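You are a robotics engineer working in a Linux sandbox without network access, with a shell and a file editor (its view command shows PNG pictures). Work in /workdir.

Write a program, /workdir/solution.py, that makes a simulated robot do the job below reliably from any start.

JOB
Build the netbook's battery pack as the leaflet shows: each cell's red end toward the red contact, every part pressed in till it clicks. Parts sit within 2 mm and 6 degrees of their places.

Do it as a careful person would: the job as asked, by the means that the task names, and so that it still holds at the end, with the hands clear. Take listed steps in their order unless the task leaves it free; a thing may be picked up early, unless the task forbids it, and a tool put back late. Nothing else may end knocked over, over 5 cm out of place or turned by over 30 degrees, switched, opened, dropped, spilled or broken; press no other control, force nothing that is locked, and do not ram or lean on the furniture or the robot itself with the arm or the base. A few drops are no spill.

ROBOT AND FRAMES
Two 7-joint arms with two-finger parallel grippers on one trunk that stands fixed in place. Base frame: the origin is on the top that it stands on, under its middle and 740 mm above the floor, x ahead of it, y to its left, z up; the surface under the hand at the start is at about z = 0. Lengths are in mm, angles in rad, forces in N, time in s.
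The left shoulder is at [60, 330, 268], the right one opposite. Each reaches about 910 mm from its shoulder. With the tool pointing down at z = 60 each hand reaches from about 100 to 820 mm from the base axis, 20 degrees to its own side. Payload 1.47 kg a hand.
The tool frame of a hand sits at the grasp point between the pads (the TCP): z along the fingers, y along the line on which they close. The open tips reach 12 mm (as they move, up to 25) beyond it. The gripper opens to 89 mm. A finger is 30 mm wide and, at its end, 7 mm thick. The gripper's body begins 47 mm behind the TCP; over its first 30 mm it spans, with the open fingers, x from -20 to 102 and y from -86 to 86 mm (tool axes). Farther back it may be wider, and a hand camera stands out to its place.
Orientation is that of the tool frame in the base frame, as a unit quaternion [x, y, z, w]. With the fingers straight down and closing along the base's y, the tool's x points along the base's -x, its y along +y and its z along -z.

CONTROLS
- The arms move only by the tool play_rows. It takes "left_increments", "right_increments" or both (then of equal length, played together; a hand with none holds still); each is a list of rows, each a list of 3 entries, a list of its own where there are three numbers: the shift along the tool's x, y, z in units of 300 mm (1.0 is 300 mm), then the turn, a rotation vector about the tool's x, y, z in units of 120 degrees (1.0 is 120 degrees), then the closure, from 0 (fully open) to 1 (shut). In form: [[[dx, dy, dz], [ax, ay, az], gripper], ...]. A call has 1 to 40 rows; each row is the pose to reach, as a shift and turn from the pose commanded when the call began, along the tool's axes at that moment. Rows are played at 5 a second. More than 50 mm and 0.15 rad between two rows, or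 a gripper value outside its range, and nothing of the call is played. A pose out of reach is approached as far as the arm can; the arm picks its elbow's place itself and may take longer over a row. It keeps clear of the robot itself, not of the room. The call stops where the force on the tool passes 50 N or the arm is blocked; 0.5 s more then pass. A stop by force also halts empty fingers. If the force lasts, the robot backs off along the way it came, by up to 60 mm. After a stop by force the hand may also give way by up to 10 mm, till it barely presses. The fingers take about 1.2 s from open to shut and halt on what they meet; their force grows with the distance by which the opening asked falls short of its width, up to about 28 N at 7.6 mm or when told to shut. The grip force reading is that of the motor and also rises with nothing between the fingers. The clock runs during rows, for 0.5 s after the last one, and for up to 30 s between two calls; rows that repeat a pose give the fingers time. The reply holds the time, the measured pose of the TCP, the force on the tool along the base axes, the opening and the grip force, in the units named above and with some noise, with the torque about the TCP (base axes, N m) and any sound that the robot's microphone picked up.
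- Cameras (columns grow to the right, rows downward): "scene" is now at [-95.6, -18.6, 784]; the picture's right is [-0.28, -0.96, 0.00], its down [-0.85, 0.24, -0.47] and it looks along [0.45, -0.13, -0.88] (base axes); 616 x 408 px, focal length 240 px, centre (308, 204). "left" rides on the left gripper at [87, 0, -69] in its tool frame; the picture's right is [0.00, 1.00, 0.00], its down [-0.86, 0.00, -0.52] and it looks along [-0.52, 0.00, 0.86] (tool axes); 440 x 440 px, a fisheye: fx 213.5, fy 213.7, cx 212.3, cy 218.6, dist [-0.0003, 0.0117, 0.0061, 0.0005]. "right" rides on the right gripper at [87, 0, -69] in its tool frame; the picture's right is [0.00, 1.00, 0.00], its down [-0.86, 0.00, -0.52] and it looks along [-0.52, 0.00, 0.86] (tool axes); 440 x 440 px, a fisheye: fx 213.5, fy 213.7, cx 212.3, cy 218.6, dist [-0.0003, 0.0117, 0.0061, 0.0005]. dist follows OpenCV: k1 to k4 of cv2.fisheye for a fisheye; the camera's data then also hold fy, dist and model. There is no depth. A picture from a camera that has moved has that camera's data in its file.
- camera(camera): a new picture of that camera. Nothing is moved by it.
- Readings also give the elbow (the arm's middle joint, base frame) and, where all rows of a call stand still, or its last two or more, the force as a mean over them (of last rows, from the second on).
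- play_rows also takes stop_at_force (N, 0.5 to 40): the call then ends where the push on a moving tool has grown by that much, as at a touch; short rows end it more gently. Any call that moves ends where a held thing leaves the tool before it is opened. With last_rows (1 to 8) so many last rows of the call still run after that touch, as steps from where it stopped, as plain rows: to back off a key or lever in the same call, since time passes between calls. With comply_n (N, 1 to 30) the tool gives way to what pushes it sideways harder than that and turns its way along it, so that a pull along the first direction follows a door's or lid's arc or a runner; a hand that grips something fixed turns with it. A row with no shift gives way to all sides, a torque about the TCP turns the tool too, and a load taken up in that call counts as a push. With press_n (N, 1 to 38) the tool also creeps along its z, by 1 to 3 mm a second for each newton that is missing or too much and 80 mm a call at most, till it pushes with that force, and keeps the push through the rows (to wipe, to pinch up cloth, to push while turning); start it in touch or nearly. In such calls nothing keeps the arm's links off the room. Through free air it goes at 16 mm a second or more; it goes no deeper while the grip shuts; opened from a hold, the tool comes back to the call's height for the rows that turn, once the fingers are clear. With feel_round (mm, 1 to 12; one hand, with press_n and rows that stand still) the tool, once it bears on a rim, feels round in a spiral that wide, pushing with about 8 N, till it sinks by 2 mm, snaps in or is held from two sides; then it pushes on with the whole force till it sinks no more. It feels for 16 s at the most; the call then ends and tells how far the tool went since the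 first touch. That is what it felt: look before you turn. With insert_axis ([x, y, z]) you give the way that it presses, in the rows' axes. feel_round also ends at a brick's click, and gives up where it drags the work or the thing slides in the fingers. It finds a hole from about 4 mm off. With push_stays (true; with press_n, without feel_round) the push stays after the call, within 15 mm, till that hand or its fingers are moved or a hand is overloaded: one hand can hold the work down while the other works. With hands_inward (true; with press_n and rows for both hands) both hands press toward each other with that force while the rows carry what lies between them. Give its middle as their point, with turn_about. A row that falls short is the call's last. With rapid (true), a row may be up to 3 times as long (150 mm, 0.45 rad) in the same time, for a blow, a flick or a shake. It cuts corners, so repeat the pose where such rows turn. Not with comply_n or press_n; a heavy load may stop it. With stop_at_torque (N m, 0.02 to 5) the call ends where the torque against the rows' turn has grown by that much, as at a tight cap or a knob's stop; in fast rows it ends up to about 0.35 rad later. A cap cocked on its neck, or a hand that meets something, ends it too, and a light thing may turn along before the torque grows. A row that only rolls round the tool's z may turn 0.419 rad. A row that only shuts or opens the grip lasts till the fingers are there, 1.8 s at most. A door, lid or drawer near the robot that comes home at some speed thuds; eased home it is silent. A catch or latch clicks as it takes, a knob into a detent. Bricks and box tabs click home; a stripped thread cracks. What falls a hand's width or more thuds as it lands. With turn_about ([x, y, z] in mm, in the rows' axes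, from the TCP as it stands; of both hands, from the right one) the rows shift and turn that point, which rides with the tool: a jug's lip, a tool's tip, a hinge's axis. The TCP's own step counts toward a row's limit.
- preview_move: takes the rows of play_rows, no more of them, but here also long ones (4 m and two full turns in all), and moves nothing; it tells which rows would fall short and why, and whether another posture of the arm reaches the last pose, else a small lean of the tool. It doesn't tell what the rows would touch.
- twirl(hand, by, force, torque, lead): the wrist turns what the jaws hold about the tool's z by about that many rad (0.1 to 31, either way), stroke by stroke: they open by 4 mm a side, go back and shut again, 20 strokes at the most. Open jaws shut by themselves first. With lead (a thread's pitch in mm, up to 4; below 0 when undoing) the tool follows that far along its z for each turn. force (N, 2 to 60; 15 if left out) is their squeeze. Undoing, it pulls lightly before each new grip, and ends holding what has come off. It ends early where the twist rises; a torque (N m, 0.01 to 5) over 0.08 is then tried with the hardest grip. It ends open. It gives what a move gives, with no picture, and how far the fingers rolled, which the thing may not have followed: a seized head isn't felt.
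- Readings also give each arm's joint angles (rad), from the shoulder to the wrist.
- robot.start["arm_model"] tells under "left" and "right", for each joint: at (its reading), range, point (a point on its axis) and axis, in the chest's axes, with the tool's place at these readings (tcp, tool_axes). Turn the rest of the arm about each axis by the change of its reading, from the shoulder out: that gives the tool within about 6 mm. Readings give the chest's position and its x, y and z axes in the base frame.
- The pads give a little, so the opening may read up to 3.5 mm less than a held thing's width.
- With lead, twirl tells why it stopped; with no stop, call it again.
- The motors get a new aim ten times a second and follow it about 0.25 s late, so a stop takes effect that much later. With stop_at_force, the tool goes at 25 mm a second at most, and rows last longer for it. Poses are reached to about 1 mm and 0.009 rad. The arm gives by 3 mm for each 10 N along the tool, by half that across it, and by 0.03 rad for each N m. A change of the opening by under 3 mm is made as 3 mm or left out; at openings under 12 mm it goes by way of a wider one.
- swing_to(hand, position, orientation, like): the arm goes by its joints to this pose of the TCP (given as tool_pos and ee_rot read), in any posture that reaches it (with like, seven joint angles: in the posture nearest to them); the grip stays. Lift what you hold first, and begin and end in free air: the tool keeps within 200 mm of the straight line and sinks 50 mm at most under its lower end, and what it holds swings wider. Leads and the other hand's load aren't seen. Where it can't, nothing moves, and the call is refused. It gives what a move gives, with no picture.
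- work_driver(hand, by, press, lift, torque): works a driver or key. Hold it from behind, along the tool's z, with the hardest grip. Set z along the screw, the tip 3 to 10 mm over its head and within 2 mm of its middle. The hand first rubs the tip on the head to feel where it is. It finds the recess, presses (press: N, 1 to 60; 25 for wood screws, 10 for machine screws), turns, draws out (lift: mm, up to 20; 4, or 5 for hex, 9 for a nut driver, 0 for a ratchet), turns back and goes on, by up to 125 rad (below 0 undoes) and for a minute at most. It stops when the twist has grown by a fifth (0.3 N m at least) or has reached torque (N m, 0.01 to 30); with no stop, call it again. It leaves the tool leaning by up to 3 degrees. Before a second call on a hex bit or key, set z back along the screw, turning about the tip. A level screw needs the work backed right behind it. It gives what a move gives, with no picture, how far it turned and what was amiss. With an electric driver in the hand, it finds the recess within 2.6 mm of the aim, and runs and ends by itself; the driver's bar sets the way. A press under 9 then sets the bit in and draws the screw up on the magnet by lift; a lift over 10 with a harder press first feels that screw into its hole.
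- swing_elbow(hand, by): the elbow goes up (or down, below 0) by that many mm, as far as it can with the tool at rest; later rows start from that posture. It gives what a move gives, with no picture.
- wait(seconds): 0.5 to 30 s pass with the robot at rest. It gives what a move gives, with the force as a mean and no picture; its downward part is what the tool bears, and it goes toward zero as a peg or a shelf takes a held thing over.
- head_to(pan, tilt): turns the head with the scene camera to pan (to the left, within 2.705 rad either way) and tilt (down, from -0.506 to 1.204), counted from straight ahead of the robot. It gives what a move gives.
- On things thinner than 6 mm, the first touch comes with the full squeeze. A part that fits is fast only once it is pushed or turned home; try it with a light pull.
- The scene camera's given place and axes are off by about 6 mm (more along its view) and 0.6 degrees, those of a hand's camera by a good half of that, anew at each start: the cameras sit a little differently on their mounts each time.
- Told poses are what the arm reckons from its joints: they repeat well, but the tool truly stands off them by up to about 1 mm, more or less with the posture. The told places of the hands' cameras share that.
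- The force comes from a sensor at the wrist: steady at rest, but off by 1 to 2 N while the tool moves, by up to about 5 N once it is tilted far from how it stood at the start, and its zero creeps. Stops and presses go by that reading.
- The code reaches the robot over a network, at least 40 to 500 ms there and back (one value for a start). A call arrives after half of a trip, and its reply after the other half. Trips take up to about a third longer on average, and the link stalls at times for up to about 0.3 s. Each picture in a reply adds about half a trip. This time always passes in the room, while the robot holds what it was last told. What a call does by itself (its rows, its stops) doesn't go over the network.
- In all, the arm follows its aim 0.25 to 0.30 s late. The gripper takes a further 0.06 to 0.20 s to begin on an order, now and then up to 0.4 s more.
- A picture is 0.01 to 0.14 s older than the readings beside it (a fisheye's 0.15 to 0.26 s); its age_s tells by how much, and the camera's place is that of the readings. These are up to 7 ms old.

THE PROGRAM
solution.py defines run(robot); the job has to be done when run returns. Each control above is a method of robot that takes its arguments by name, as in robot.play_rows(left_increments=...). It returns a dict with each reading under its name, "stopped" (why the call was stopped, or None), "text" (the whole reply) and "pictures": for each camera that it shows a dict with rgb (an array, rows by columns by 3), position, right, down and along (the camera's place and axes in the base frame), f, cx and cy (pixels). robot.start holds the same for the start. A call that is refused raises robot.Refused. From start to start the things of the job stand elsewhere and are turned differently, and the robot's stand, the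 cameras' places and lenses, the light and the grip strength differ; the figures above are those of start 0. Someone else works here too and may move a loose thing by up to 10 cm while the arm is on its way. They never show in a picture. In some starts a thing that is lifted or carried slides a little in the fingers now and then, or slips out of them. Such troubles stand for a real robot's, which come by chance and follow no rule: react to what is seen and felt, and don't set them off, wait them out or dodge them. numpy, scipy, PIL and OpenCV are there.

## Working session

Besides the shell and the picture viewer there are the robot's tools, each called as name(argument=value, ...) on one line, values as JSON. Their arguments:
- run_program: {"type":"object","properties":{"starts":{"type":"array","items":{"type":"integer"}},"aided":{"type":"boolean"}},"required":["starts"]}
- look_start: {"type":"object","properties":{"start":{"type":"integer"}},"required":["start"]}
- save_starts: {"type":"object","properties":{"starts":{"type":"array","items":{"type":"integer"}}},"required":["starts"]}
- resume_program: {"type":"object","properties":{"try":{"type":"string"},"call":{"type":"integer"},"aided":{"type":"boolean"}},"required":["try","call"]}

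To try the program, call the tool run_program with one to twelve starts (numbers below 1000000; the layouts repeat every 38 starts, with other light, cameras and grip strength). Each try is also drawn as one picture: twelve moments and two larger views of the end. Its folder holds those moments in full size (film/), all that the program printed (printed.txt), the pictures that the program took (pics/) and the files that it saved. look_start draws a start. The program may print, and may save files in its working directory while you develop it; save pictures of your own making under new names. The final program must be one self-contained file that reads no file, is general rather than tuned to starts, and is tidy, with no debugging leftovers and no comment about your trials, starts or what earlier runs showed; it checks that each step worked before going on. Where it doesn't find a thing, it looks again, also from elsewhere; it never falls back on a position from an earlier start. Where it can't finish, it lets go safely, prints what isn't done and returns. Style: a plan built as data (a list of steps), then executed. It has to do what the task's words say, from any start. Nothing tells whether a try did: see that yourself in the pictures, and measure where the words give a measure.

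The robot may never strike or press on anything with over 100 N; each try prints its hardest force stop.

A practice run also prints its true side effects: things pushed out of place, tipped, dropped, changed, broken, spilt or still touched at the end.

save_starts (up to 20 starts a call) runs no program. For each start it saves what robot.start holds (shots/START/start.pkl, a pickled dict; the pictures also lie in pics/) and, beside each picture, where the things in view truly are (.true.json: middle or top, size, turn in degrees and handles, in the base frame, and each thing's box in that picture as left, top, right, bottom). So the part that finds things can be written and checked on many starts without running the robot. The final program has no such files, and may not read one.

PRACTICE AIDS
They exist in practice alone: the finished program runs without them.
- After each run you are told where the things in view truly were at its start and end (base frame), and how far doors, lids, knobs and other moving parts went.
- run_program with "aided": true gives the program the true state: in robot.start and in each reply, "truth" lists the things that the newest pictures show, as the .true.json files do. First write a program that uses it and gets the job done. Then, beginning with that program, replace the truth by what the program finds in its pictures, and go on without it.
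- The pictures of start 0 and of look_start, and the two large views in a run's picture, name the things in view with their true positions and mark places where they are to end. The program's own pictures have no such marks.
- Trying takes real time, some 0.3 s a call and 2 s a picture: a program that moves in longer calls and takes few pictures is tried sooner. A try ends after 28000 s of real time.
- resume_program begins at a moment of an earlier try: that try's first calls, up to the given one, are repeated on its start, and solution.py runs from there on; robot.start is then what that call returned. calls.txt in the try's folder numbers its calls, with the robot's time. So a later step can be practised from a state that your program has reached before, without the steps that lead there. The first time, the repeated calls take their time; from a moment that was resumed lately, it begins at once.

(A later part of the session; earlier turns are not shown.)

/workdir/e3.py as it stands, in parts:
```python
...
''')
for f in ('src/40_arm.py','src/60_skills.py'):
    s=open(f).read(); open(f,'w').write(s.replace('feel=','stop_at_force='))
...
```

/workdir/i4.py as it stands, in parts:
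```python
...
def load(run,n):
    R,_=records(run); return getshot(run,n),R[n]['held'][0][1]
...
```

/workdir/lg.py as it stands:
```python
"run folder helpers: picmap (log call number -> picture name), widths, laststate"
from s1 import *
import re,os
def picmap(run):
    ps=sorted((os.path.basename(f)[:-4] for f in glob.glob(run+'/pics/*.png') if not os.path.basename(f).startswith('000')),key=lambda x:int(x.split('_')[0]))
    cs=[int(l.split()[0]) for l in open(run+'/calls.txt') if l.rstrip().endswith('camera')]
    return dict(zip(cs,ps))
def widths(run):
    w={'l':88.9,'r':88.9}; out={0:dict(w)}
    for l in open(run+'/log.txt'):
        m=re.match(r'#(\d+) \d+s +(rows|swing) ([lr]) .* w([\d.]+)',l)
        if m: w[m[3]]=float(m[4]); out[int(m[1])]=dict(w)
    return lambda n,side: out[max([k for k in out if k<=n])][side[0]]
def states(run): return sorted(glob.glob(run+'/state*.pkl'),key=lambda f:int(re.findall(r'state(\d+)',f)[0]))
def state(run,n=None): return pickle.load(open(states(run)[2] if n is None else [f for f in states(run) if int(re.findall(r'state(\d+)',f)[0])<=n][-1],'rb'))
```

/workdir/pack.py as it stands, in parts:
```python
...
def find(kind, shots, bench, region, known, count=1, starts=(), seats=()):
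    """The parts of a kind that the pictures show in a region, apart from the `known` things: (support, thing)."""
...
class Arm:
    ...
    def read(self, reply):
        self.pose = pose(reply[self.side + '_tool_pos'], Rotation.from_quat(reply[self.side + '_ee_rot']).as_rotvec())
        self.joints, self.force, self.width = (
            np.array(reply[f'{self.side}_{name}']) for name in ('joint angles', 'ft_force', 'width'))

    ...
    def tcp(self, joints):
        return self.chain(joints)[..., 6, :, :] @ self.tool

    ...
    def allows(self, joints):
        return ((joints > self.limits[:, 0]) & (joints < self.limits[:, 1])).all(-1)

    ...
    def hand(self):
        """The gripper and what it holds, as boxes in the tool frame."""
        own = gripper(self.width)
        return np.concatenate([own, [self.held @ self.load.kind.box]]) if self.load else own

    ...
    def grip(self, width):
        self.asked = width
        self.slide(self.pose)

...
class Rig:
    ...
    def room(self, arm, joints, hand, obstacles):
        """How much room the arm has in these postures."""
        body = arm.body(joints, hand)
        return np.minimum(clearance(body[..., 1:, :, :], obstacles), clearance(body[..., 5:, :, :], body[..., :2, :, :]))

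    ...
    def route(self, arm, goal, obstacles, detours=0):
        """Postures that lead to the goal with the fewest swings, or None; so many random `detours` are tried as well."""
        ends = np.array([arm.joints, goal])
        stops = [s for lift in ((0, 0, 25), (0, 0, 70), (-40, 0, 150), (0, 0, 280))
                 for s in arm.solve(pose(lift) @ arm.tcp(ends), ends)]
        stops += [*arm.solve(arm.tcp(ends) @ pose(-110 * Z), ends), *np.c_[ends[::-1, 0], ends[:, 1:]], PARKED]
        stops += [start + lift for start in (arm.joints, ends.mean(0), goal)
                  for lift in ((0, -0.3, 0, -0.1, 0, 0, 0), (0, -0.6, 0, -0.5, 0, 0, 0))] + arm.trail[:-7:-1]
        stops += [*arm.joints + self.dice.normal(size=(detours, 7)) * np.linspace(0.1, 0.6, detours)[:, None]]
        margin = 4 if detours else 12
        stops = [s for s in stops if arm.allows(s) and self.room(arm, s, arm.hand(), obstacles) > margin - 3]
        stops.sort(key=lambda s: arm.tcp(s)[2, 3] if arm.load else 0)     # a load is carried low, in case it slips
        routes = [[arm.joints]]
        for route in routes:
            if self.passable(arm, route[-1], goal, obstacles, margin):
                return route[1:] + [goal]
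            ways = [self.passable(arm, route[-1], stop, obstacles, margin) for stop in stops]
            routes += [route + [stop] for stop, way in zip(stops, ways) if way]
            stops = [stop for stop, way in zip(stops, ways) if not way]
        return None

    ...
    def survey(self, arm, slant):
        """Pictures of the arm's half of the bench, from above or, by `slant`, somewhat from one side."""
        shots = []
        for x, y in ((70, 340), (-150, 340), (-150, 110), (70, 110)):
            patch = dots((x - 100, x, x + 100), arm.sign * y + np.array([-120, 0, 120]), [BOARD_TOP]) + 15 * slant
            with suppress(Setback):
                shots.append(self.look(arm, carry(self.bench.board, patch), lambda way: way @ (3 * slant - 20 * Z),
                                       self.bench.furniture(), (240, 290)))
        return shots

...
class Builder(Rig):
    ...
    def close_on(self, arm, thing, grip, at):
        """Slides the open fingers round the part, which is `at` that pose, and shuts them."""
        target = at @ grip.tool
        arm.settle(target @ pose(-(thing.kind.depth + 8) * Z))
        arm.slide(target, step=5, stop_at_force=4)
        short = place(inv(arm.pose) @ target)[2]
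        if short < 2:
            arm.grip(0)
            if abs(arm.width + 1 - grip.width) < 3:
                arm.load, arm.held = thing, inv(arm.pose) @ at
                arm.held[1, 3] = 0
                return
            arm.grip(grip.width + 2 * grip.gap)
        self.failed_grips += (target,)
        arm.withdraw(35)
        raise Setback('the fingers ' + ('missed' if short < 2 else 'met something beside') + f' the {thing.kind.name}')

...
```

```bash
cd /workdir; export OMP_NUM_THREADS=1; python3 - <<'P'
import re,glob,ast,numpy as np,pickle,collections
rows=[]
for f in sorted(glob.glob('runs/0[34]*_start*/log.txt')):
    for l in open(f):
        m=re.search(r'swing (\w) (\[.*?\]) q(\[.*?\]) dq([\d.]+) w[\d.]+(.*)',l)
        if m and 'left the tool' not in m[5]:
            p=ast.literal_eval(m[2]); q=ast.literal_eval(m[3])
            if p[2]>440: rows.append((m[1],tuple(abs(x)+0 if x==0 else x for x in q),round(p[2],-1),float(m[4])>0.3))
for k,v in sorted(collections.Counter(rows).items(),key=lambda kv:kv[0][1][1]): print(k,v)
P
grep -c REFUSED runs/04[2-7]*/log.txt | grep -v ":0"; grep -h REFUSED runs/04[2-7]*/log.txt | cut -c1-330 | sed -E 's/#[0-9]+ [0-9]+s //' | sort | uniq | head -30
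```

```text
('r', (1.9, -1.3, -0.6, 2.3, -1.7, 0.7, -2.2), 650.0, True) 1
('r', (1.8, -1.3, -0.5, 2.3, -1.7, 0.6, -2.1), 670.0, True) 1
('l', (0.0, -1.2, 0.0, 1.5, 0.0, 1.8, 0.0), 710.0, True) 2
('r', (1.8, -1.1, 0.0, 2.5, -1.0, 1.2, 0.9), 500.0, True) 1
('r', (1.8, -1.1, 0.0, 2.5, -1.0, 1.2, 0.9), 500.0, False) 2
('r', (1.7, -1.1, 0.1, 2.5, -1.0, 1.2, 0.9), 510.0, True) 1
('r', (1.8, -1.0, -0.6, 2.2, -1.9, 0.5, -1.4), 680.0, True) 1
('r', (1.7, -1.0, -0.5, 2.2, -1.9, 0.5, -1.4), 700.0, True) 1
('r', (0.0, -0.9, 0.0, 1.7, 0.2, 1.7, -0.6), 660.0, False) 1
('r', (0.0, -0.9, 0.0, 1.9, 0.0, 1.8, 0.0), 530.0, False) 1
('r', (0.9, -0.9, -0.3, 2.2, -0.8, 1.2, -1.2), 510.0, False) 1
('r', (0.7, -0.9, 0.3, 2.3, -0.4, 1.1, -0.4), 500.0, False) 1
('r', (0.0, -0.9, 0.0, 1.9, 0.0, 1.8, 0.0), 540.0, False) 1
('r', (1.4, -0.9, -0.1, 2.6, -0.2, 0.4, -1.1), 460.0, False) 1
('r', (0.1, -0.8, 0.0, 2.4, 1.3, 1.0, 2.7), 560.0, False) 1
('l', (1.1, -0.8, 0.0, 2.4, 2.3, 0.4, -1.1), 590.0, True) 1
('r', (0.9, -0.7, -0.3, 2.2, -0.9, 1.1, -0.6), 500.0, False) 1
('r', (0.9, -0.7, -0.3, 2.2, -0.9, 1.1, -0.6), 510.0, False) 1
('r', (1.4, -0.7, -0.3, 1.7, -1.1, 0.4, -1.9), 850.0, False) 1
('l', (0.8, -0.7, 0.2, 1.7, -0.4, 1.5, 0.7), 630.0, False) 1
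('r', (-0.5, -0.7, 0.0, 2.1, 0.0, 0.6, -2.1), 600.0, False) 1
('l', (-0.9, -0.7, -0.6, 0.9, 1.0, 2.3, -0.5), 780.0, False) 1
('l', (0.4, -0.7, 0.1, 2.0, 0.3, 1.4, -0.4), 470.0, False) 1
('l', (0.0, -0.6, 0.0, 1.0, 0.0, 1.6, 0.0), 850.0, False) 35
('r', (0.0, -0.6, 0.0, 1.0, 0.0, 1.6, 0.0), 850.0, False) 60
('l', (0.0, -0.6, 0.0, 1.9, 0.0, 1.9, 0.0), 450.0, False) 17
('r', (0.0, -0.6, 0.0, 1.9, 0.0, 1.9, 0.0), 450.0, False) 12
('l', (0.7, -0.6, 0.0, 1.0, 0.0, 1.6, 0.0), 850.0, False) 1
('r', (0.6, -0.6, 0.0, 2.2, -1.0, 1.1, -0.5), 540.0, False) 1
('l', (0.5, -0.6, 0.0, 1.7, -0.2, 2.5, 0.9), 520.0, False) 1
('l', (0.5, -0.6, 0.1, 1.9, -0.5, 1.9, 1.7), 480.0, False) 1
('l', (0.7, -0.6, 0.1, 2.1, -0.5, 1.4, 1.1), 460.0, False) 1
('r', (0.6, -0.6, 0.1, 2.1, 1.1, -0.3, -2.0), 720.0, False) 1
('l', (0.2, -0.6, 0.0, 1.9, 0.1, 1.5, 0.9), 490.0, False) 1
('r', (0.6, -0.6, 0.0, 2.0, -0.1, 1.5, -1.0), 490.0, False) 1
('l', (-0.1, -0.6, 0.0, 2.0, 0.3, 1.3, -0.3), 500.0, False) 1
('r', (0.0, -0.5, 0.0, 1.7, 0.0, 2.0, 0.0), 490.0, False) 25
('l', (0.0, -0.5, 0.0, 1.7, 0.0, 2.0, 0.0), 490.0, False) 18
('l', (0.5, -0.5, 0.0, 1.7, -0.2, 2.4, -2.2), 510.0, False) 1
('l', (0.5, -0.5, 0.0, 1.6, -0.2, 2.4, -2.2), 500.0, False) 9
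('l', (0.4, -0.5, 0.3, 2.1, -0.5, 1.1, -0.5), 480.0, False) 3
('l', (0.4, -0.5, 0.3, 2.0, -0.5, 1.1, -0.5), 480.0, False) 2
('l', (0.7, -0.5, 0.0, 2.1, 1.4, 1.1, 0.9), 570.0, False) 1
('l', (0.1, -0.5, 0.6, 1.9, -0.3, 1.1, 0.8), 530.0, False) 1
('l', (0.1, -0.5, 0.0, 2.3, 1.2, 1.9, -0.3), 470.0, False) 1
('r', (0.5, -0.5, 0.6, 2.2, -0.4, 0.7, -0.7), 440.0, False) 1
('l', (0.2, -0.5, 0.1, 2.3, 1.3, 1.7, -0.3), 470.0, False) 1
('l', (0.3, -0.5, 0.0, 2.3, 1.3, 1.7, -0.2), 470.0, False) 1
('r', (1.3, -0.5, 0.1, 2.1, -0.7, 1.4, 1.4), 450.0, False) 1
('r', (0.6, -0.5, 0.0, 2.0, 1.5, 1.3, 2.1), 640.0, False) 1
('l', (0.6, -0.5, 0.1, 1.8, -0.5, 1.9, 1.8), 480.0, False) 1
('r', (0.5, -0.5, 0.6, 2.2, -0.4, 0.6, -0.7), 440.0, False) 1
('r', (0.5, -0.5, 0.6, 2.2, -0.4, 0.7, -0.7), 450.0, False) 1
('r', (0.3, -0.5, 0.3, 2.0, -0.8, 1.2, 0.2), 510.0, False) 2
('l', (0.5, -0.5, 0.0, 1.6, -0.2, 2.4, -2.2), 510.0, False) 1
('r', (0.8, -0.5, 0.0, 1.6, 0.0, 2.5, -1.9), 510.0, False) 1
('r', (0.4, -0.5, 0.0, 1.8, 0.0, 1.3, 1.2), 540.0, False) 1
('l', (0.0, -0.5, 0.1, 1.8, -0.3, 2.2, -1.6), 460.0, False) 1
('l', (-1.0, -0.5, 1.0, 1.7, 0.9, 1.8, -1.7), 440.0, False) 1
('l', (0.5, -0.5, 0.0, 1.9, 0.0, 1.4, 1.0), 470.0, False) 1
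('r', (0.3, -0.4, 0.3, 2.0, -1.1, 1.2, -0.3), 550.0, False) 2
('l', (0.3, -0.4, 0.3, 2.0, -0.8, 1.2, 0.2), 510.0, False) 2
('l', (0.7, -0.4, 0.0, 2.0, 1.3, 1.1, 0.7), 590.0, False) 1
('l', (0.6, -0.4, 0.0, 2.0, 1.3, 1.1, 0.7), 590.0, False) 1
('l', (0.5, -0.4, 0.0, 1.6, -0.2, 2.4, -2.2), 500.0, False) 1
('r', (0.0, -0.4, 0.0, 0.6, 0.0, 1.8, 0.0), 880.0, False) 1
('l', (0.0, -0.4, 0.0, 1.3, 0.0, 2.3, 0.0), 570.0, False) 4
('r', (0.0, -0.4, 0.0, 1.3, 0.0, 2.3, 0.0), 570.0, False) 4
('r', (0.3, -0.4, 0.3, 1.9, -0.8, 1.2, 0.2), 520.0, False) 1
('r', (0.7, -0.4, 0.0, 1.5, 1.4, 1.3, 2.5), 790.0, False) 1
('l', (0.0, -0.4, 0.1, 1.5, -0.4, 2.4, -1.7), 530.0, False) 1
('l', (-0.8, -0.4, 0.9, 1.4, 0.7, 2.0, -1.1), 520.0, False) 1
('l', (-1.3, -0.4, 1.0, 1.7, 0.9, 1.8, -0.3), 440.0, False) 1
('l', (-1.1, -0.4, 1.0, 1.7, 0.9, 1.7, -1.2), 440.0, False) 1
('l', (-1.2, -0.4, 1.1, 1.3, 0.8, 1.9, 0.5), 540.0, False) 1
('r', (0.3, -0.4, 0.0, 1.8, 0.0, 1.1, 1.1), 510.0, False) 1
('l', (0.0, -0.4, 0.0, 1.8, 0.6, 1.3, 1.1), 500.0, False) 1
('l', (0.0, -0.4, 0.0, 0.6, 0.0, 1.8, 0.0), 880.0, False) 3
('r', (0.7, -0.4, 0.0, 1.9, -0.5, 1.2, 0.1), 450.0, False) 1
('r', (0.4, -0.4, 0.0, 1.8, 0.0, 1.2, 0.4), 530.0, False) 1
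('r', (0.0, -0.3, 0.0, 1.3, 0.0, 2.2, 0.0), 560.0, False) 1
('r', (0.8, -0.3, -0.3, 1.5, 0.0, 1.4, 1.3), 590.0, False) 1
('l', (0.8, -0.3, -0.3, 1.6, 0.0, 1.2, 1.3), 530.0, False) 1
('r', (0.4, -0.3, 0.0, 1.8, 0.2, 1.3, -0.5), 470.0, False) 1
('l', (0.0, -0.3, 0.0, 1.7, 0.2, 1.5, -0.6), 470.0, False) 1
('l', (-0.7, -0.3, 1.1, 1.4, 0.7, 1.8, 1.1), 510.0, False) 1
('r', (0.7, -0.3, -0.3, 1.7, 0.0, 1.2, 1.2), 530.0, False) 1
('r', (-0.1, -0.3, 0.0, 1.7, 0.1, 1.4, -0.4), 500.0, False) 1
('r', (0.0, -0.3, 0.0, 1.7, 0.1, 1.4, -0.4), 500.0, False) 1
('l', (0.0, -0.3, 0.0, 1.3, 0.0, 2.2, 0.0), 560.0, False) 1
('l', (-0.2, -0.3, -0.3, 1.7, 0.8, 1.8, -0.8), 550.0, False) 1
('l', (0.1, -0.3, -0.1, 0.7, 1.0, 1.9, -0.3), 850.0, False) 1
('r', (0.7, -0.3, -0.3, 1.7, 0.0, 1.2, 1.3), 550.0, False) 1
('l', (0.0, -0.3, 0.0, 1.8, 0.6, 1.3, 1.1), 490.0, False) 1
('l', (0.2, -0.2, 0.6, 0.9, -0.3, 1.7, 1.4), 750.0, False) 1
('l', (0.6, -0.2, 0.0, 1.5, 0.1, 1.5, -0.3), 520.0, False) 1
('r', (1.4, -0.2, 0.1, 1.3, -0.6, 1.5, 2.4), 660.0, False) 1
('l', (0.5, -0.2, 0.6, 1.0, 0.4, 1.2, 0.1), 800.0, False) 1
('l', (1.7, -0.2, -0.5, 1.4, -0.7, 2.4, 2.1), 540.0, False) 1
('r', (0.8, -0.2, -0.3, 1.4, 0.0, 1.4, 1.3), 590.0, False) 1
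('l', (0.3, -0.2, 0.0, 1.5, 0.2, 1.6, -0.6), 510.0, False) 2
('l', (0.6, -0.2, 0.2, 0.5, 0.1, 2.1, 1.5), 790.0, False) 1
('l', (0.9, -0.2, 0.1, 0.6, 0.2, 1.6, 2.2), 880.0, False) 1
('l', (1.2, -0.2, 0.0, 0.5, 0.4, 1.3, 1.2), 1010.0, False) 1
('l', (1.2, -0.2, 0.0, 0.2, 0.3, 1.3, 1.3), 1040.0, False) 1
('l', (-0.7, -0.2, 1.0, 1.4, 0.6, 1.8, -1.4), 510.0, False) 1
('l', (-0.9, -0.2, 1.0, 1.4, 0.7, 1.8, -1.0), 520.0, False) 1
('l', (-0.8, -0.2, 1.0, 1.5, 0.6, 1.6, 0.2), 490.0, False) 1
('l', (-1.2, -0.2, 1.1, 1.4, 0.6, 1.7, -0.4), 490.0, False) 1
('r', (0.4, -0.2, -0.3, 1.6, 0.1, 1.5, -0.7), 500.0, False) 1
('r', (0.1, -0.2, 0.0, 1.5, 0.1, 1.5, -0.4), 530.0, False) 1
('l', (0.1, -0.2, 0.0, 1.5, 0.2, 1.6, -0.6), 510.0, False) 2
('l', (-0.1, -0.2, -0.2, 1.6, 0.6, 2.3, -0.6), 500.0, False) 1
('l', (-0.2, -0.2, -0.3, 1.3, 0.9, 1.9, -0.6), 620.0, False) 1
('l', (0.1, -0.2, 0.0, 1.3, 0.9, 1.7, -0.6), 670.0, False) 1
('l', (0.2, -0.2, 0.0, 0.9, 0.9, 1.8, 1.1), 770.0, False) 1
('l', (-0.1, -0.2, 0.0, 1.7, 0.5, 1.4, 1.1), 480.0, False) 1
('l', (-0.3, -0.2, 0.3, 1.6, 0.1, 1.6, -0.6), 490.0, False) 1
('r', (-0.1, -0.2, 0.0, 1.6, 0.2, 1.6, -0.5), 470.0, False) 1
('r', (0.2, -0.2, 0.0, 1.5, 0.1, 1.5, -0.4), 520.0, False) 1
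('l', (0.1, -0.2, 0.0, 1.5, 0.2, 1.6, -0.6), 500.0, False) 1
('l', (0.2, -0.2, 0.0, 1.6, 0.3, 1.4, -0.5), 490.0, False) 1
('l', (0.6, -0.1, 0.0, 1.4, 0.1, 1.7, -0.4), 510.0, False) 3
('r', (1.6, -0.1, -0.3, 1.4, -0.5, 0.8, -0.8), 680.0, False) 1
('r', (0.2, -0.1, 0.0, 1.4, 0.1, 1.5, -0.3), 540.0, False) 1
('r', (0.3, -0.1, 0.0, 1.4, 0.1, 1.5, -0.3), 530.0, False) 2
('l', (1.2, -0.1, 0.1, 0.6, 0.2, 1.3, 2.0), 890.0, False) 1
('l', (1.2, -0.1, 0.1, 0.5, 0.3, 1.2, 2.6), 990.0, False) 1
('l', (0.3, -0.1, 0.0, 1.4, 0.1, 1.5, -0.6), 520.0, False) 1
('l', (-1.1, -0.1, 1.0, 1.4, 0.6, 1.8, 0.0), 510.0, False) 1
('l', (-0.8, -0.1, 1.1, 1.2, 0.5, 1.8, 0.8), 560.0, False) 1
('r', (0.2, -0.1, 0.0, 1.5, 0.1, 1.5, -0.7), 520.0, False) 1
('l', (0.3, -0.1, 0.0, 1.4, 0.1, 1.5, -0.5), 530.0, False) 2
('r', (1.1, -0.1, 0.0, 1.6, 0.5, 1.5, -1.6), 460.0, False) 1
('l', (-0.1, -0.1, -0.2, 1.3, 0.8, 2.5, -0.4), 570.0, False) 1
('l', (0.3, -0.1, 0.0, 1.5, 0.8, 1.6, 0.9), 530.0, False) 1
('l', (0.2, -0.1, 0.0, 1.4, 0.8, 1.6, 1.0), 550.0, False) 1
('r', (0.3, -0.1, 0.0, 1.4, 0.1, 1.5, -0.3), 520.0, False) 1
('l', (0.3, -0.1, 0.0, 1.4, 0.2, 1.5, -0.5), 540.0, False) 1
('r', (0.3, -0.1, 0.0, 1.3, 0.1, 1.5, -0.3), 540.0, False) 1
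('r', (0.8, -0.1, -0.3, 1.5, 0.2, 1.2, 1.2), 520.0, False) 1
('l', (0.6, 0.0, 0.6, 1.6, -0.5, 0.7, -0.2), 550.0, False) 2
('l', (1.1, 0.0, 0.1, 0.4, 0.4, 1.7, 0.7), 850.0, False) 1
('l', (0.7, 0.0, 0.6, 1.1, 0.1, 1.0, 0.2), 750.0, False) 1
('l', (0.7, 0.0, 1.0, 0.6, -0.6, 1.6, -1.9), 810.0, False) 1
('l', (0.4, 0.0, 0.3, 1.1, -0.1, 1.8, 1.1), 540.0, False) 1
('l', (0.4, 0.0, 0.2, 1.2, 0.0, 1.8, 1.0), 540.0, False) 1
('l', (0.9, 0.0, 0.1, 0.6, 0.5, 1.4, 2.7), 870.0, False) 1
('l', (1.1, 0.0, 0.0, 0.3, 0.3, 1.4, 2.9), 960.0, False) 1
('l', (1.2, 0.0, 0.1, 0.4, 0.3, 1.3, 1.7), 980.0, False) 1
('l', (-0.3, 0.0, 0.7, 0.9, 0.2, 2.4, 0.0), 590.0, False) 1
('l', (-0.3, 0.0, 0.9, 1.0, 0.4, 2.0, -0.7), 590.0, False) 1
('r', (1.0, 0.0, 0.0, 1.3, 0.5, 1.7, -1.5), 530.0, False) 1
('l', (0.1, 0.0, 0.0, 0.8, 1.0, 1.9, -0.3), 740.0, False) 1
('l', (0.4, 0.0, 0.0, 1.3, 0.2, 1.5, -0.5), 540.0, False) 1
('l', (0.0, 0.0, 0.0, 0.5, 0.0, 2.7, 0.0), 640.0, False) 1
('r', (0.0, 0.1, 0.0, 0.4, 0.0, 2.7, 0.0), 630.0, False) 1
('l', (0.7, 0.1, 0.0, 0.9, 0.1, 2.0, -0.4), 580.0, False) 1
('l', (0.9, 0.1, 0.6, 0.7, -0.1, 1.6, 0.3), 750.0, False) 1
('l', (0.6, 0.1, 1.1, 0.8, -0.7, 1.4, -2.6), 770.0, False) 1
('l', (0.6, 0.1, 0.9, 0.9, -0.3, 1.5, -1.2), 680.0, False) 1
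('l', (0.8, 0.1, 0.8, 0.9, -0.4, 1.2, -0.8), 700.0, False) 1
('l', (1.2, 0.1, 0.1, 0.5, 0.2, 1.4, -0.2), 860.0, False) 1
('l', (0.6, 0.1, 0.1, 0.5, 0.1, 2.1, 1.5), 660.0, False) 1
('l', (0.9, 0.1, 0.1, 0.7, 0.2, 1.6, 2.2), 730.0, False) 1
('l', (1.1, 0.1, 0.1, 0.5, 0.2, 1.5, 1.0), 790.0, False) 1
('l', (1.2, 0.1, 0.1, 0.8, 0.3, 1.2, 2.4), 760.0, False) 1
('l', (1.2, 0.1, 0.1, 0.7, 0.3, 1.2, 2.8), 830.0, False) 1
('l', (1.2, 0.1, 0.2, 0.5, 0.2, 1.3, 0.5), 860.0, False) 1
('l', (-0.6, 0.1, 0.9, 1.0, 0.4, 1.9, -0.7), 580.0, False) 1
('l', (-0.5, 0.1, 1.0, 1.1, 0.4, 1.7, 0.5), 560.0, False) 1
('l', (-0.3, 0.1, 1.1, 1.0, 0.3, 1.8, 1.5), 580.0, False) 1
('l', (-0.8, 0.1, 1.1, 1.1, 0.3, 1.9, 0.0), 560.0, False) 1
('r', (-0.1, 0.1, 0.6, 1.3, -0.2, 1.6, 1.0), 480.0, False) 1
('l', (0.0, 0.1, 0.0, 0.5, 0.0, 2.6, 0.0), 630.0, False) 1
('l', (-0.3, 0.1, -0.3, 0.8, 1.1, 2.2, -0.4), 690.0, False) 1
('l', (0.0, 0.1, -0.2, 1.2, 1.0, 2.0, -0.4), 580.0, False) 1
('l', (-0.1, 0.1, -0.2, 0.5, 1.2, 2.2, -0.1), 770.0, False) 1
('l', (0.2, 0.1, -0.1, 1.4, 0.9, 1.7, -0.6), 500.0, False) 1
('l', (0.2, 0.1, 0.0, 1.0, 0.9, 1.8, 1.1), 620.0, False) 1
('l', (0.2, 0.1, 0.0, 0.5, 0.9, 2.0, 1.3), 790.0, False) 1
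('l', (0.3, 0.1, 0.0, 1.4, 0.8, 1.6, 1.7), 490.0, False) 1
('l', (-0.6, 0.1, 0.6, 1.4, 0.4, 2.3, -0.9), 450.0, False) 1
('l', (1.0, 0.2, 0.0, 0.9, 0.4, 1.8, -0.5), 540.0, False) 1
('l', (0.9, 0.2, 0.6, 1.0, -0.2, 0.9, 0.3), 700.0, False) 1
('l', (0.5, 0.2, 0.9, 1.1, -0.3, 1.2, -1.2), 600.0, False) 1
('l', (0.8, 0.2, 0.7, 1.1, -0.3, 1.1, -0.2), 620.0, False) 1
('l', (0.8, 0.2, 0.7, 1.2, -0.3, 1.0, 0.1), 580.0, False) 1
('l', (1.2, 0.2, 0.1, 0.7, 0.2, 1.3, 1.9), 700.0, False) 1
('l', (-0.4, 0.2, 1.0, 1.0, 0.3, 1.9, -1.1), 580.0, False) 1
('l', (-0.7, 0.2, 1.0, 1.0, 0.4, 1.9, 0.2), 580.0, False) 1
('r', (1.0, 0.2, 0.0, 0.7, 0.6, 2.0, -1.4), 600.0, False) 1
('l', (-0.2, 0.2, -0.3, 0.7, 1.2, 2.7, -0.1), 640.0, False) 1
('l', (0.3, 0.2, 0.1, 1.1, 0.8, 1.8, 1.9), 560.0, False) 1
('l', (1.1, 0.3, 0.1, 0.5, 0.4, 1.8, 0.7), 690.0, False) 1
('l', (0.6, 0.3, 0.0, 0.4, 0.2, 2.3, -0.4), 600.0, False) 1
('l', (0.8, 0.3, 0.6, 1.1, -0.2, 1.0, -1.3), 570.0, False) 1
('l', (0.6, 0.3, 1.1, 0.6, -0.5, 1.7, -2.6), 730.0, False) 1
('l', (0.7, 0.3, 1.0, 0.7, -0.6, 1.6, -1.9), 640.0, False) 1
('l', (0.6, 0.3, 0.0, 0.9, 0.1, 2.0, -0.1), 460.0, False) 1
('l', (0.6, 0.3, 0.1, 0.9, 0.1, 1.9, 1.5), 460.0, False) 1
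('l', (1.1, 0.3, 0.1, 0.9, 0.2, 1.4, 1.0), 560.0, False) 1
('l', (1.2, 0.3, 0.0, 0.9, 0.4, 1.2, 0.5), 630.0, False) 1
('l', (1.2, 0.3, 0.0, 0.7, 0.3, 1.2, 0.5), 670.0, False) 1
('l', (1.1, 0.3, 0.1, 0.5, 0.3, 1.5, 0.5), 740.0, False) 1
('l', (-0.2, 0.3, 1.0, 0.8, 0.1, 1.9, 1.3), 600.0, False) 1
('l', (-0.4, 0.3, 1.1, 0.9, 0.1, 1.9, -0.1), 580.0, False) 1
('r', (1.3, 0.4, 0.0, 0.4, 0.2, 1.7, -0.9), 670.0, False) 1
('l', (1.0, 0.4, 0.0, 0.6, 0.4, 2.0, -0.4), 570.0, False) 1
('l', (0.9, 0.4, 0.6, 0.9, -0.4, 0.9, -1.6), 620.0, False) 1
('l', (0.9, 0.4, 0.6, 0.8, -0.1, 1.6, 0.3), 560.0, False) 1
('l', (0.5, 0.4, 1.1, 0.9, -0.7, 1.4, -2.6), 590.0, False) 1
('l', (0.6, 0.4, 1.0, 1.0, -0.6, 1.3, -1.8), 560.0, False) 1
('l', (1.2, 0.4, 0.1, 0.6, 0.2, 1.4, -0.2), 650.0, False) 1
('l', (0.6, 0.4, 0.1, 0.6, 0.1, 2.1, 1.5), 490.0, False) 1
('l', (0.9, 0.4, 0.1, 0.8, 0.2, 1.6, 2.2), 530.0, False) 1
('l', (1.1, 0.4, 0.1, 0.6, 0.2, 1.5, 1.0), 580.0, False) 1
('l', (1.2, 0.4, 0.1, 0.8, 0.3, 1.2, 2.8), 600.0, False) 1
('l', (1.2, 0.4, 0.0, 0.7, 0.3, 1.3, 1.3), 590.0, False) 1
('l', (1.2, 0.4, 0.1, 0.8, 0.3, 1.2, 2.3), 590.0, False) 1
('l', (1.1, 0.4, 0.1, 0.5, 0.3, 1.5, 2.3), 660.0, False) 1
('l', (-0.1, 0.4, -0.2, 0.5, 1.3, 2.2, -0.1), 650.0, False) 1
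('l', (0.6, 0.5, 0.0, 0.6, 0.2, 2.1, 0.0), 490.0, False) 1
('l', (1.2, 0.5, 0.2, 0.6, 0.2, 1.3, 0.5), 650.0, False) 1
('l', (1.1, 0.6, 0.0, 0.6, 0.4, 1.8, 0.7), 480.0, False) 1
('l', (0.6, 0.6, 1.0, 0.6, -0.5, 1.7, -2.7), 550.0, False) 1
('l', (1.2, 0.6, 0.0, 0.5, 0.3, 1.7, -0.2), 500.0, False) 1
('r', (0.6, 0.6, 0.0, 0.5, 0.2, 2.3, 0.5), 470.0, False) 1
('l', (0.0, 0.6, 0.1, 0.5, 0.7, 2.6, -0.4), 500.0, False) 1
('l', (0.0, 0.6, -0.1, 0.5, 0.8, 2.6, 2.6), 500.0, False) 1
runs/042_start178/log.txt:2
runs/042_start179/log.txt:2
runs/042_start181/log.txt:3
runs/042_start183/log.txt:2
runs/042_start185/log.txt:8
runs/042_start186/log.txt:24
runs/042_start188/log.txt:2
runs/042_start189/log.txt:1
runs/043_start190/log.txt:1
runs/043_start191/log.txt:1
runs/043_start192/log.txt:11
runs/043_start193/log.txt:5
runs/043_start194/log.txt:1
runs/043_start195/log.txt:1
runs/043_start196/log.txt:4
runs/044_start200/log.txt:50
runs/044_start201/log.txt:45
runs/046_start206/log.txt:10
runs/046_start214/log.txt:39
runs/047_start252/log.txt:13
REFUSED swing_to it found no way there; nothing moved [103.8, -153.0, 76.4] [1.54, 0.28, 0.0, 2.17, -0.3, 0.71, -1.35]
REFUSED swing_to it found no way there; nothing moved [112.6, -152.2, 108.5] [1.62, 0.21, -0.09, 2.16, -0.27, 0.77, -1.41]
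REFUSED swing_to it found no way there; nothing moved [164.2, -307.1, 65.3] [0.89, 0.83, 0.6, 1.5, -0.23, 0.86, 1.92]
REFUSED swing_to it found no way there; nothing moved [165.4, 275.1, 76.5] [1.25, 1.02, 0.0, 0.94, 0.37, 1.56, 0.73]
REFUSED swing_to it found no way there; nothing moved [165.4, 275.1, 77.2] [1.25, 1.02, 0.0, 0.94, 0.37, 1.57, 0.73]
REFUSED swing_to it found no way there; nothing moved [175.0, -308.6, 68.9] [0.56, 1.19, 1.2, 1.42, -0.91, 1.12, -2.47]
REFUSED swing_to it found no way there; nothing moved [175.0, -308.6, 68.9] [0.88, 0.84, 0.6, 1.47, -0.23, 0.88, 0.34]
REFUSED swing_to it found no way there; nothing moved [175.2, -308.3, 69.0] [0.56, 1.19, 1.2, 1.42, -0.91, 1.12, -2.47]
REFUSED swing_to it found no way there; nothing moved [175.2, -308.3, 69.0] [0.88, 0.84, 0.6, 1.47, -0.23, 0.88, 0.34]
REFUSED swing_to it found no way there; nothing moved [175.9, -310.4, 68.9] [0.88, 0.85, 0.6, 1.46, -0.23, 0.89, 0.34]
REFUSED swing_to it found no way there; nothing moved [180.6, -312.5, 80.9] [1.3, 0.82, 0.0, 1.28, 0.29, 1.1, -0.28]
REFUSED swing_to it found no way there; nothing moved [180.8, -314.5, 80.9] [1.3, 0.83, 0.0, 1.26, 0.29, 1.11, -0.28]
REFUSED swing_to it found no way there; nothing moved [181.6, -320.4, 80.9] [1.3, 0.85, 0.0, 1.22, 0.29, 1.12, 2.87]
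REFUSED swing_to it found no way there; nothing moved [181.8, -322.4, 80.9] [1.3, 0.86, 0.0, 1.2, 0.29, 1.13, -0.27]
REFUSED swing_to it found no way there; nothing moved [181.8, -322.4, 80.9] [1.3, 0.86, 0.0, 1.2, 0.29, 1.13, 2.87]
REFUSED swing_to it found no way there; nothing moved [182.1, -324.4, 80.9] [1.3, 0.87, 0.0, 1.19, 0.29, 1.14, -0.27]
REFUSED swing_to it found no way there; nothing moved [182.1, -324.4, 80.9] [1.3, 0.87, 0.0, 1.19, 0.29, 1.14, 2.87]
REFUSED swing_to it found no way there; nothing moved [182.3, -326.4, 80.9] [1.3, 0.88, 0.0, 1.17, 0.29, 1.14, -0.27]
REFUSED swing_to it found no way there; nothing moved [182.3, -326.4, 80.9] [1.3, 0.88, 0.0, 1.17, 0.29, 1.14, 2.87]
REFUSED swing_to it found no way there; nothing moved [182.6, -328.4, 80.9] [1.3, 0.89, 0.0, 1.16, 0.28, 1.15, 2.88]
REFUSED swing_to it found no way there; nothing moved [182.8, -330.3, 80.9] [1.31, 0.9, 0.0, 1.14, 0.28, 1.16, 2.88]
REFUSED swing_to it found no way there; nothing moved [184.1, -340.3, 80.9] [1.31, 0.95, 0.0, 1.05, 0.28, 1.19, -0.25]
REFUSED swing_to it found no way there; nothing moved [212.5, 241.5, 253.5] [-0.05, -0.53, 0.0, 2.53, 0.38, 1.84, -1.15]
REFUSED swing_to it found no way there; nothing moved [246.1, 70.2, 95.8] [1.25, 0.01, 0.0, 2.59, -1.75, 0.5, -2.37]
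REFUSED swing_to it found no way there; nothing moved [246.2, 70.1, 165.9] [1.25, -0.21, 0.0, 2.62, -1.42, 0.49, -2.75]
REFUSED swing_to it found no way there; nothing moved [257.4, 102.7, 96.0] [1.25, 0.1, 0.0, 2.47, -1.71, 0.49, -2.42]
REFUSED swing_to it found no way there; nothing moved [270.9, -140.0, 101.9] [0.67, 0.23, 0.6, 2.35, -1.69, 0.6, 2.19]
REFUSED swing_to it found no way there; nothing moved [284.6, 75.7, 120.5] [0.45, 0.08, 0.0, 2.38, 0.66, 1.27, -0.99]
REFUSED swing_to it found no way there; nothing moved [284.6, 75.7, 120.5] [0.45, 0.08, 0.0, 2.38, 0.66, 1.27, 2.15]
REFUSED swing_to it found no way there; nothing moved [285.0, 76.1, 120.9] [0.45, 0.07, 0.0, 2.38, 0.66, 1.27, -0.99]
```

```bash
cd /workdir; grep -E "find cell|SETBACK|=====" runs/047_start249/log.txt | awk '!/=====/ || !seen[$4 $5 $6]++' | cut -c1-175 | head -60; ls shots | wc -l
```

```text
#0 0s ===== protection board cpu 0
#48 75s   find cell 0.89 [382.2, -213.3, 21.0] x[0.43, -0.9, 0.01] z[-0.0, 0.0, 1.0] err[-0.8, 0.7, -0.0] true yaw-65.0 tilt19 20s
#48 75s   find cell 0.89 [461.2, -320.7, 21.0] x[-0.29, 0.96, -0.0] z[-0.0, 0.0, 1.0] err[0.2, -0.7, -0.0] true yaw107.0 tilt28 20s
#48 75s   find cell 0.81 [230.9, -325.2, 21.6] x[-0.99, 0.1, -0.0] z[-0.0, -0.0, 1.0] err[0.9, -0.2, 0.6] true yaw174.0 tilt32 20s
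#48 75s   find cell 0.81 [424.5, -239.3, 26.1] x[0.0, -1.0, 0.0] z[0.0, 0.0, 1.0] err[0.5, 0.7, 0.1] true yaw-90.0 tilt3 20s
#48 75s   find cell 0.72 [163.3, 8.0, 16.8] x[-0.95, -0.23, -0.22] z[-0.17, -0.22, 0.96] err[1.3, 1.0, 1.8] true yaw-166.0 tilt17 20s
#101 179s ===== blade connector cpu 133
#154 260s ===== black contact cpu 147
#210 342s ===== red contact cpu 163
#270 435s ===== left link cpu 185
#357 571s ===== right link cpu 211
#413 647s ===== left back cell cpu 221
#424 680s   find cell 0.75 [232.2, -324.5, 21.6] x[-0.99, 0.1, -0.01] z[-0.01, -0.0, 1.0] err[2.2, 0.5, 0.6] true yaw174.0 tilt32 1s
#454 724s ===== middle back cell cpu 249
#462 750s   find cell 0.67 [461.2, -320.2, 22.1] x[-0.29, 0.96, 0.01] z[0.01, -0.0, 1.0] err[0.2, -0.2, 1.1] true yaw107.0 tilt28 1s
#491 795s ===== right back cell cpu 270
#499 817s   find cell 0.62 [161.7, 8.1, 15.5] x[-0.95, -0.22, -0.24] z[-0.23, -0.06, 0.97] err[-0.3, 0.1, 0.5] true yaw-166.0 tilt18 1s
#527 858s ===== left front cell cpu 288
#535 878s   find cell 0.86 [382.4, -214.0, 20.7] x[0.43, -0.9, -0.0] z[0.0, -0.0, 1.0] err[-0.6, -0.0, -0.3] true yaw-65.0 tilt19 1s
#564 921s ===== middle front cell cpu 309
#571 936s   find cell 0.67 [424.2, -239.7, 26.4] x[-0.0, -1.0, 0.0] z[-0.0, 0.0, 1.0] err[0.2, 0.3, 0.4] true yaw-90.0 tilt10 2s
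#599 974s ===== right front cell cpu 321
#628 1015s   find cell 0.26 [335.8, -57.4, 47.3] x[0.05, -1.0, -0.09] z[0.99, 0.03, 0.14] err[10.8, -12.4, 24.3] true yaw-90.0 tilt32 9s
#634 1040s   find cell 0.23 [337.2, -51.0, 43.4] x[-0.01, -1.0, 0.03] z[0.99, -0.0, 0.14] err[-9.8, -6.0, 20.4] true yaw-90.0 tilt11 5s
#637 1049s   find cell 0.20 [338.4, -51.4, 45.0] x[-0.01, -1.0, 0.02] z[0.99, -0.0, 0.14] err[-8.6, -6.4, 22.0] true yaw-90.0 tilt11 6s
#640 1060s   find cell 0.20 [338.4, -51.4, 45.0] x[-0.01, -1.0, 0.02] z[0.99, -0.0, 0.14] err[-8.6, -6.4, 22.0] true yaw-90.0 tilt11 7s
#651 1083s SETBACK close_on the fingers missed the cell
#651 1083s SETBACK pick the fingers missed the cell
#657 1092s   find cell 0.23 [334.3, -5.9, 42.5] x[-0.0, -1.0, -0.01] z[-0.99, -0.0, 0.13] err[9.3, -31.9, 19.5] true yaw-90.0 tilt11 4s
#660 1103s   find cell none
#663 1113s   find cell none
#663 1113s SETBACK locate the cell is no longer where it was
#690 1157s   find cell 0.22 [333.0, -29.9, 44.8] x[-0.04, -0.99, -0.09] z[0.85, 0.01, -0.52] err[8.0, 15.1, 21.8] true yaw-90.0 tilt32 11s
#696 1185s   find cell none
#699 1193s   find cell none
#702 1205s   find cell none
#702 1205s SETBACK locate the cell is no longer where it was
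#729 1249s   find cell none
#755 1305s   find cell 0.23 [331.3, 18.0, 44.6] x[-0.03, -1.0, 0.01] z[0.95, -0.03, -0.32] err[6.3, -8.0, 21.6] true yaw-90.0 tilt11 11s
#761 1334s   find cell 0.22 [337.2, 10.4, 49.1] x[0.0, 1.0, 0.0] z[0.94, -0.0, 0.33] err[-9.8, -15.6, 26.1] true yaw-90.0 tilt34 5s
#764 1344s   find cell none
#767 1354s   find cell none
#767 1354s SETBACK locate the cell is no longer where it was
#794 1405s   find cell 0.22 [333.8, 12.7, 42.7] x[-0.01, -1.0, -0.01] z[0.96, -0.0, -0.27] err[8.8, -13.3, 19.7] true yaw-90.0 tilt11 18s
#800 1441s   find cell 0.21 [336.7, 14.5, 42.8] x[-0.0, -1.0, -0.0] z[0.96, -0.0, -0.27] err[-10.3, -11.5, 19.8] true yaw-90.0 tilt34 4s
#803 1449s   find cell none
#806 1460s   find cell none
#806 1460s SETBACK locate the cell is no longer where it was
#833 1504s   find cell none
#859 1564s   find cell 0.20 [352.5, -27.7, 42.0] x[-0.11, 0.99, 0.0] z[0.0, -0.0, 1.0] err[5.5, 17.3, 19.0] true yaw-90.0 tilt11 9s
#865 1593s   find cell none
#868 1603s   find cell 0.20 [329.0, -32.7, 42.0] x[-0.05, 1.0, 0.05] z[1.0, 0.05, 0.02] err[4.0, 12.3, 19.0] true yaw-90.0 tilt32 9s
#871 1617s   find cell none
#871 1617s SETBACK locate the cell is no longer where it was
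#898 1666s   find cell 0.29 [336.3, -26.9, 40.8] x[0.01, -1.0, 0.01] z[1.0, 0.01, 0.03] err[-10.7, 18.1, 17.8] true yaw-90.0 tilt11 10s
#904 1694s   find cell none
#907 1702s   find cell 0.20 [343.1, 10.4, 42.0] x[0.01, -1.0, 0.04] z[0.99, 0.01, 0.11] err[-3.9, -15.6, 19.0] true yaw-90.0 tilt34 8s
#910 1715s   find cell none
#910 1715s SETBACK locate the cell is no longer where it was
#937 1766s   find cell 0.27 [351.4, -117.3, 42.7] x[0.01, -1.0, 0.07] z[-0.0, 0.07, 1.0] err[4.4, -0.3, 19.7] true yaw-90.0 tilt34 11s
40
```

```bash
cd /workdir; export OMP_NUM_THREADS=1; cat rp.py; python3 - <<'P'
import pickle,glob,numpy as np,re
fs=sorted(glob.glob('runs/047_start249/find*_cel.pkl'),key=lambda f:int(re.search(r'find(\d+)',f)[1]))
last=None
for f in fs:
    d=pickle.load(open(f,'rb')); T=d['truth']; T=T['things'] if isinstance(T,dict) and 'things' in T else T
    c=[np.round(t['centre']).tolist() for t in T if t['name']=='lithium cell' and t['centre'][0]>470]
    if c!=last: print(f.split('/')[-1],c)
    last=c
print(d['board'][:3,3])
P
```

```text
"exact offline replay of find: python3 rp.py run:call[:kind] ...  -> /tmp/a.png"
from lg import *
import sys,time,functools
KINDS={k.name:k for k in (LID,CELL,CONNECTOR,LINK,RED,BLACK,CIRCUIT)}
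NAMES={LID:'battery lid',CELL:'lithium cell',CONNECTOR:'blade connector',LINK:'link contact',RED:'red contact',BLACK:'black contact',CIRCUIT:'protection board'}
@functools.cache
def records(run):
    f=open(run+'/shots.pkl','rb'); R={}
    while True:
        try: r=pickle.load(f); R[r['n']]=r
        except EOFError: break
    return R,dict(zip(R,sorted((os.path.basename(f)[:-4] for f in glob.glob(run+'/pics/*.png') if not os.path.basename(f).startswith('000') and 'scene' not in f),key=lambda x:int(x.split('_')[0]))))
def getshot(run,n,mount=None):
    R,pm=records(run); r=R[n]; p=json.load(open(f'{run}/pics/{pm[n]}.json')); p['rgb']=cv2.imread(f'{run}/pics/{pm[n]}.png')[...,::-1].copy()
    s=Shot(p,r['told'],Guess(r['mount'] if mount is None else mount[0],()),r['cover']); s.n=n
    if mount is not None: s.wobble.pose=mount[1]
    return s
def case(f):
    run=os.path.dirname(f); d=pickle.load(open(f,'rb')); B=Bench(); B.board,B.shell,B.leaflet=d['board'],d['shell'],d['leaflet']
    B.things=[Thing(KINDS[n],p,s) for n,p,s,k in d['things']]; known=[t for t,x in zip(B.things,d['things']) if x[3]]; kind=KINDS[d['kind']]
    S=[getshot(run,n,d['mounts'][n]) for n in d['shots']]; T=d['truth']; T=T['things'] if isinstance(T,dict) and 'things' in T else T
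    return (kind,S,B,d['region'],known,d['count'],d['starts'],d['seats']),[t for t in T if t['name']==NAMES[kind]]
def err(t,T): return min((place(t.pose)-x['centre'] for x in T),key=norm,default=np.full(3,np.nan))
if __name__=='__main__':
    ims=[]
    for a in sys.argv[1:]:
        run,n,*k=a.split(':'); args,T=case(glob.glob(f"runs/{run.replace('_','_start')}/find{n}_{''.join(k)}*.pkl")[0]); kind,S,B=args[:3]; t0=time.time()
        f=find(*args); print(a,f'{time.time()-t0:.1f}s','true',[(x['centre'],x['yaw'],x['tilt']) for x in T][:2])
        for sc,t in f: print(f'   {sc:.2f}',place(t.pose),'x',t.pose[:3,0],'z',t.pose[:3,2],'err',err(t,T))
        c=np.array(eval(os.environ['AT']),float) if 'AT' in os.environ else place(f[0][1].pose) if f else place(args[6][0])
        V=sorted(S,key=lambda s:norm(place(s.camera)-c))[:2]
        ims+=[overlay(s,[kind.guess(t.pose,()) for _,t in f],B.clutter([t for t in B.things if t not in args[4]]),centre=c,r=float(os.environ.get('R',80)),size=400) for s in V]
    ims+=[0*ims[0]]*(-len(ims)%4 if len(ims)>4 else 0)
    cv2.imwrite('/tmp/a.png',np.vstack([np.hstack(ims[i:i+4]) for i in range(0,len(ims),4)])[...,::-1])
find48_cel.pkl [[639.0, -411.0, 9.0]]
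[ 3.39908435e+02 -4.47397769e+01  3.80929104e-04]
```

```bash
cd /workdir; export OMP_NUM_THREADS=1; python3 - <<'P'
import pickle,glob,numpy as np,re,json,os
out={}
for f in sorted(glob.glob('runs/0[34]*_start*/find[2-6]?_lid.pkl')):
    d=pickle.load(open(f,'rb')); T=d['truth']; T=T['things'] if isinstance(T,dict) and 'things' in T else T
    if not T: continue
    s=int(re.search(r'start(\d+)',f)[1]); B=d['board'][:3,3]
    for t in T:
        if t['name'] in('lithium cell','battery lid','blade connector','link contact','red contact','black contact','protection board'):
            p=np.array(t['centre'])-B
            if abs(p[0])>175 or abs(p[1])>410: out.setdefault((s%38,t['name'],round(p[0]/20)*20,round(p[1]/20)*20),[]).append(s)
for k,v in sorted(out.items()): print(k,v)
P
```

```text
(1, 'lithium cell', -200, -40) [115, 191]
(3, 'lithium cell', 180, -300) [193]
(5, 'lithium cell', -40, -420) [195]
(6, 'lithium cell', -180, 0) [196]
(8, 'lithium cell', -200, 40) [122, 198]
(9, 'lithium cell', -220, -120) [161, 199]
(9, 'lithium cell', 20, -440) [161, 199]
(15, 'blade connector', -180, 0) [167, 205]
(15, 'lithium cell', -180, -140) [167, 205]
(16, 'lithium cell', -180, -60) [130, 206, 244]
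(17, 'lithium cell', -180, -220) [169]
(18, 'lithium cell', 80, -440) [132]
(21, 'lithium cell', -180, 60) [211, 249]
(21, 'lithium cell', 300, -360) [211, 249]
(24, 'lithium cell', -180, -200) [138, 214]
(26, 'lithium cell', 40, -460) [178]
(29, 'lithium cell', -180, -180) [181]
(30, 'lithium cell', -180, -240) [182, 220]
(33, 'lithium cell', -60, -460) [185]
(34, 'lithium cell', -180, -220) [148, 186, 224]
(35, 'lithium cell', -240, -140) [149]
(37, 'lithium cell', -180, -260) [189]
```

```bash
cd /workdir; cp -r src src_v047; python3 - <<'P'
def rep(f,a,b):
    s=open(f).read(); assert s.count(a)==1,(f,a); open(f,'w').write(s.replace(a,b))
rep('src/50_rig.py',"for x, y in ((70, 340), (-150, 340), (-150, 110), (70, 110)):","for x, y in ((240, 390), (70, 340), (-150, 340), (-150, 110), (70, 110)):")
rep('src/50_rig.py',"""        stops = [s for s in stops if arm.allows(s) and self.room(arm, s, arm.hand(), obstacles) > margin - 3]
""","""        stops = [s for s in stops if arm.allows(s) and self.room(arm, s, arm.hand(), obstacles) > margin - 3
                 and (s[1] > -0.95 or arm.tcp(s)[2, 3] < 450)]      # the robot does not lean far back with the hand high
""")
rep('src/60_skills.py',"""            arm.grip(0)
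            if abs(arm.width + 1 - grip.width) < 3:
                arm.load, arm.held = thing, inv(arm.pose) @ at
""","""            arm.grip(grip.width - 9 if grip.width > 25 else 0)      # from a wide grip, the tips go deeper as they shut
            if abs(arm.width + 1 - grip.width) < 3:
                arm.load, arm.held, arm.asked = thing, inv(arm.pose) @ at, 0
""")
P
./build.sh; awk 'length>128' pack.py | wc -l; cat solution.py; cat wrap_plain.py | md5sum
```

```text
0
import sys; sys.path.insert(0,'/workdir')
import devrun
def run(robot): devrun.main(robot)
954c5f3563f06d4765ed8e74774d2281  -
```

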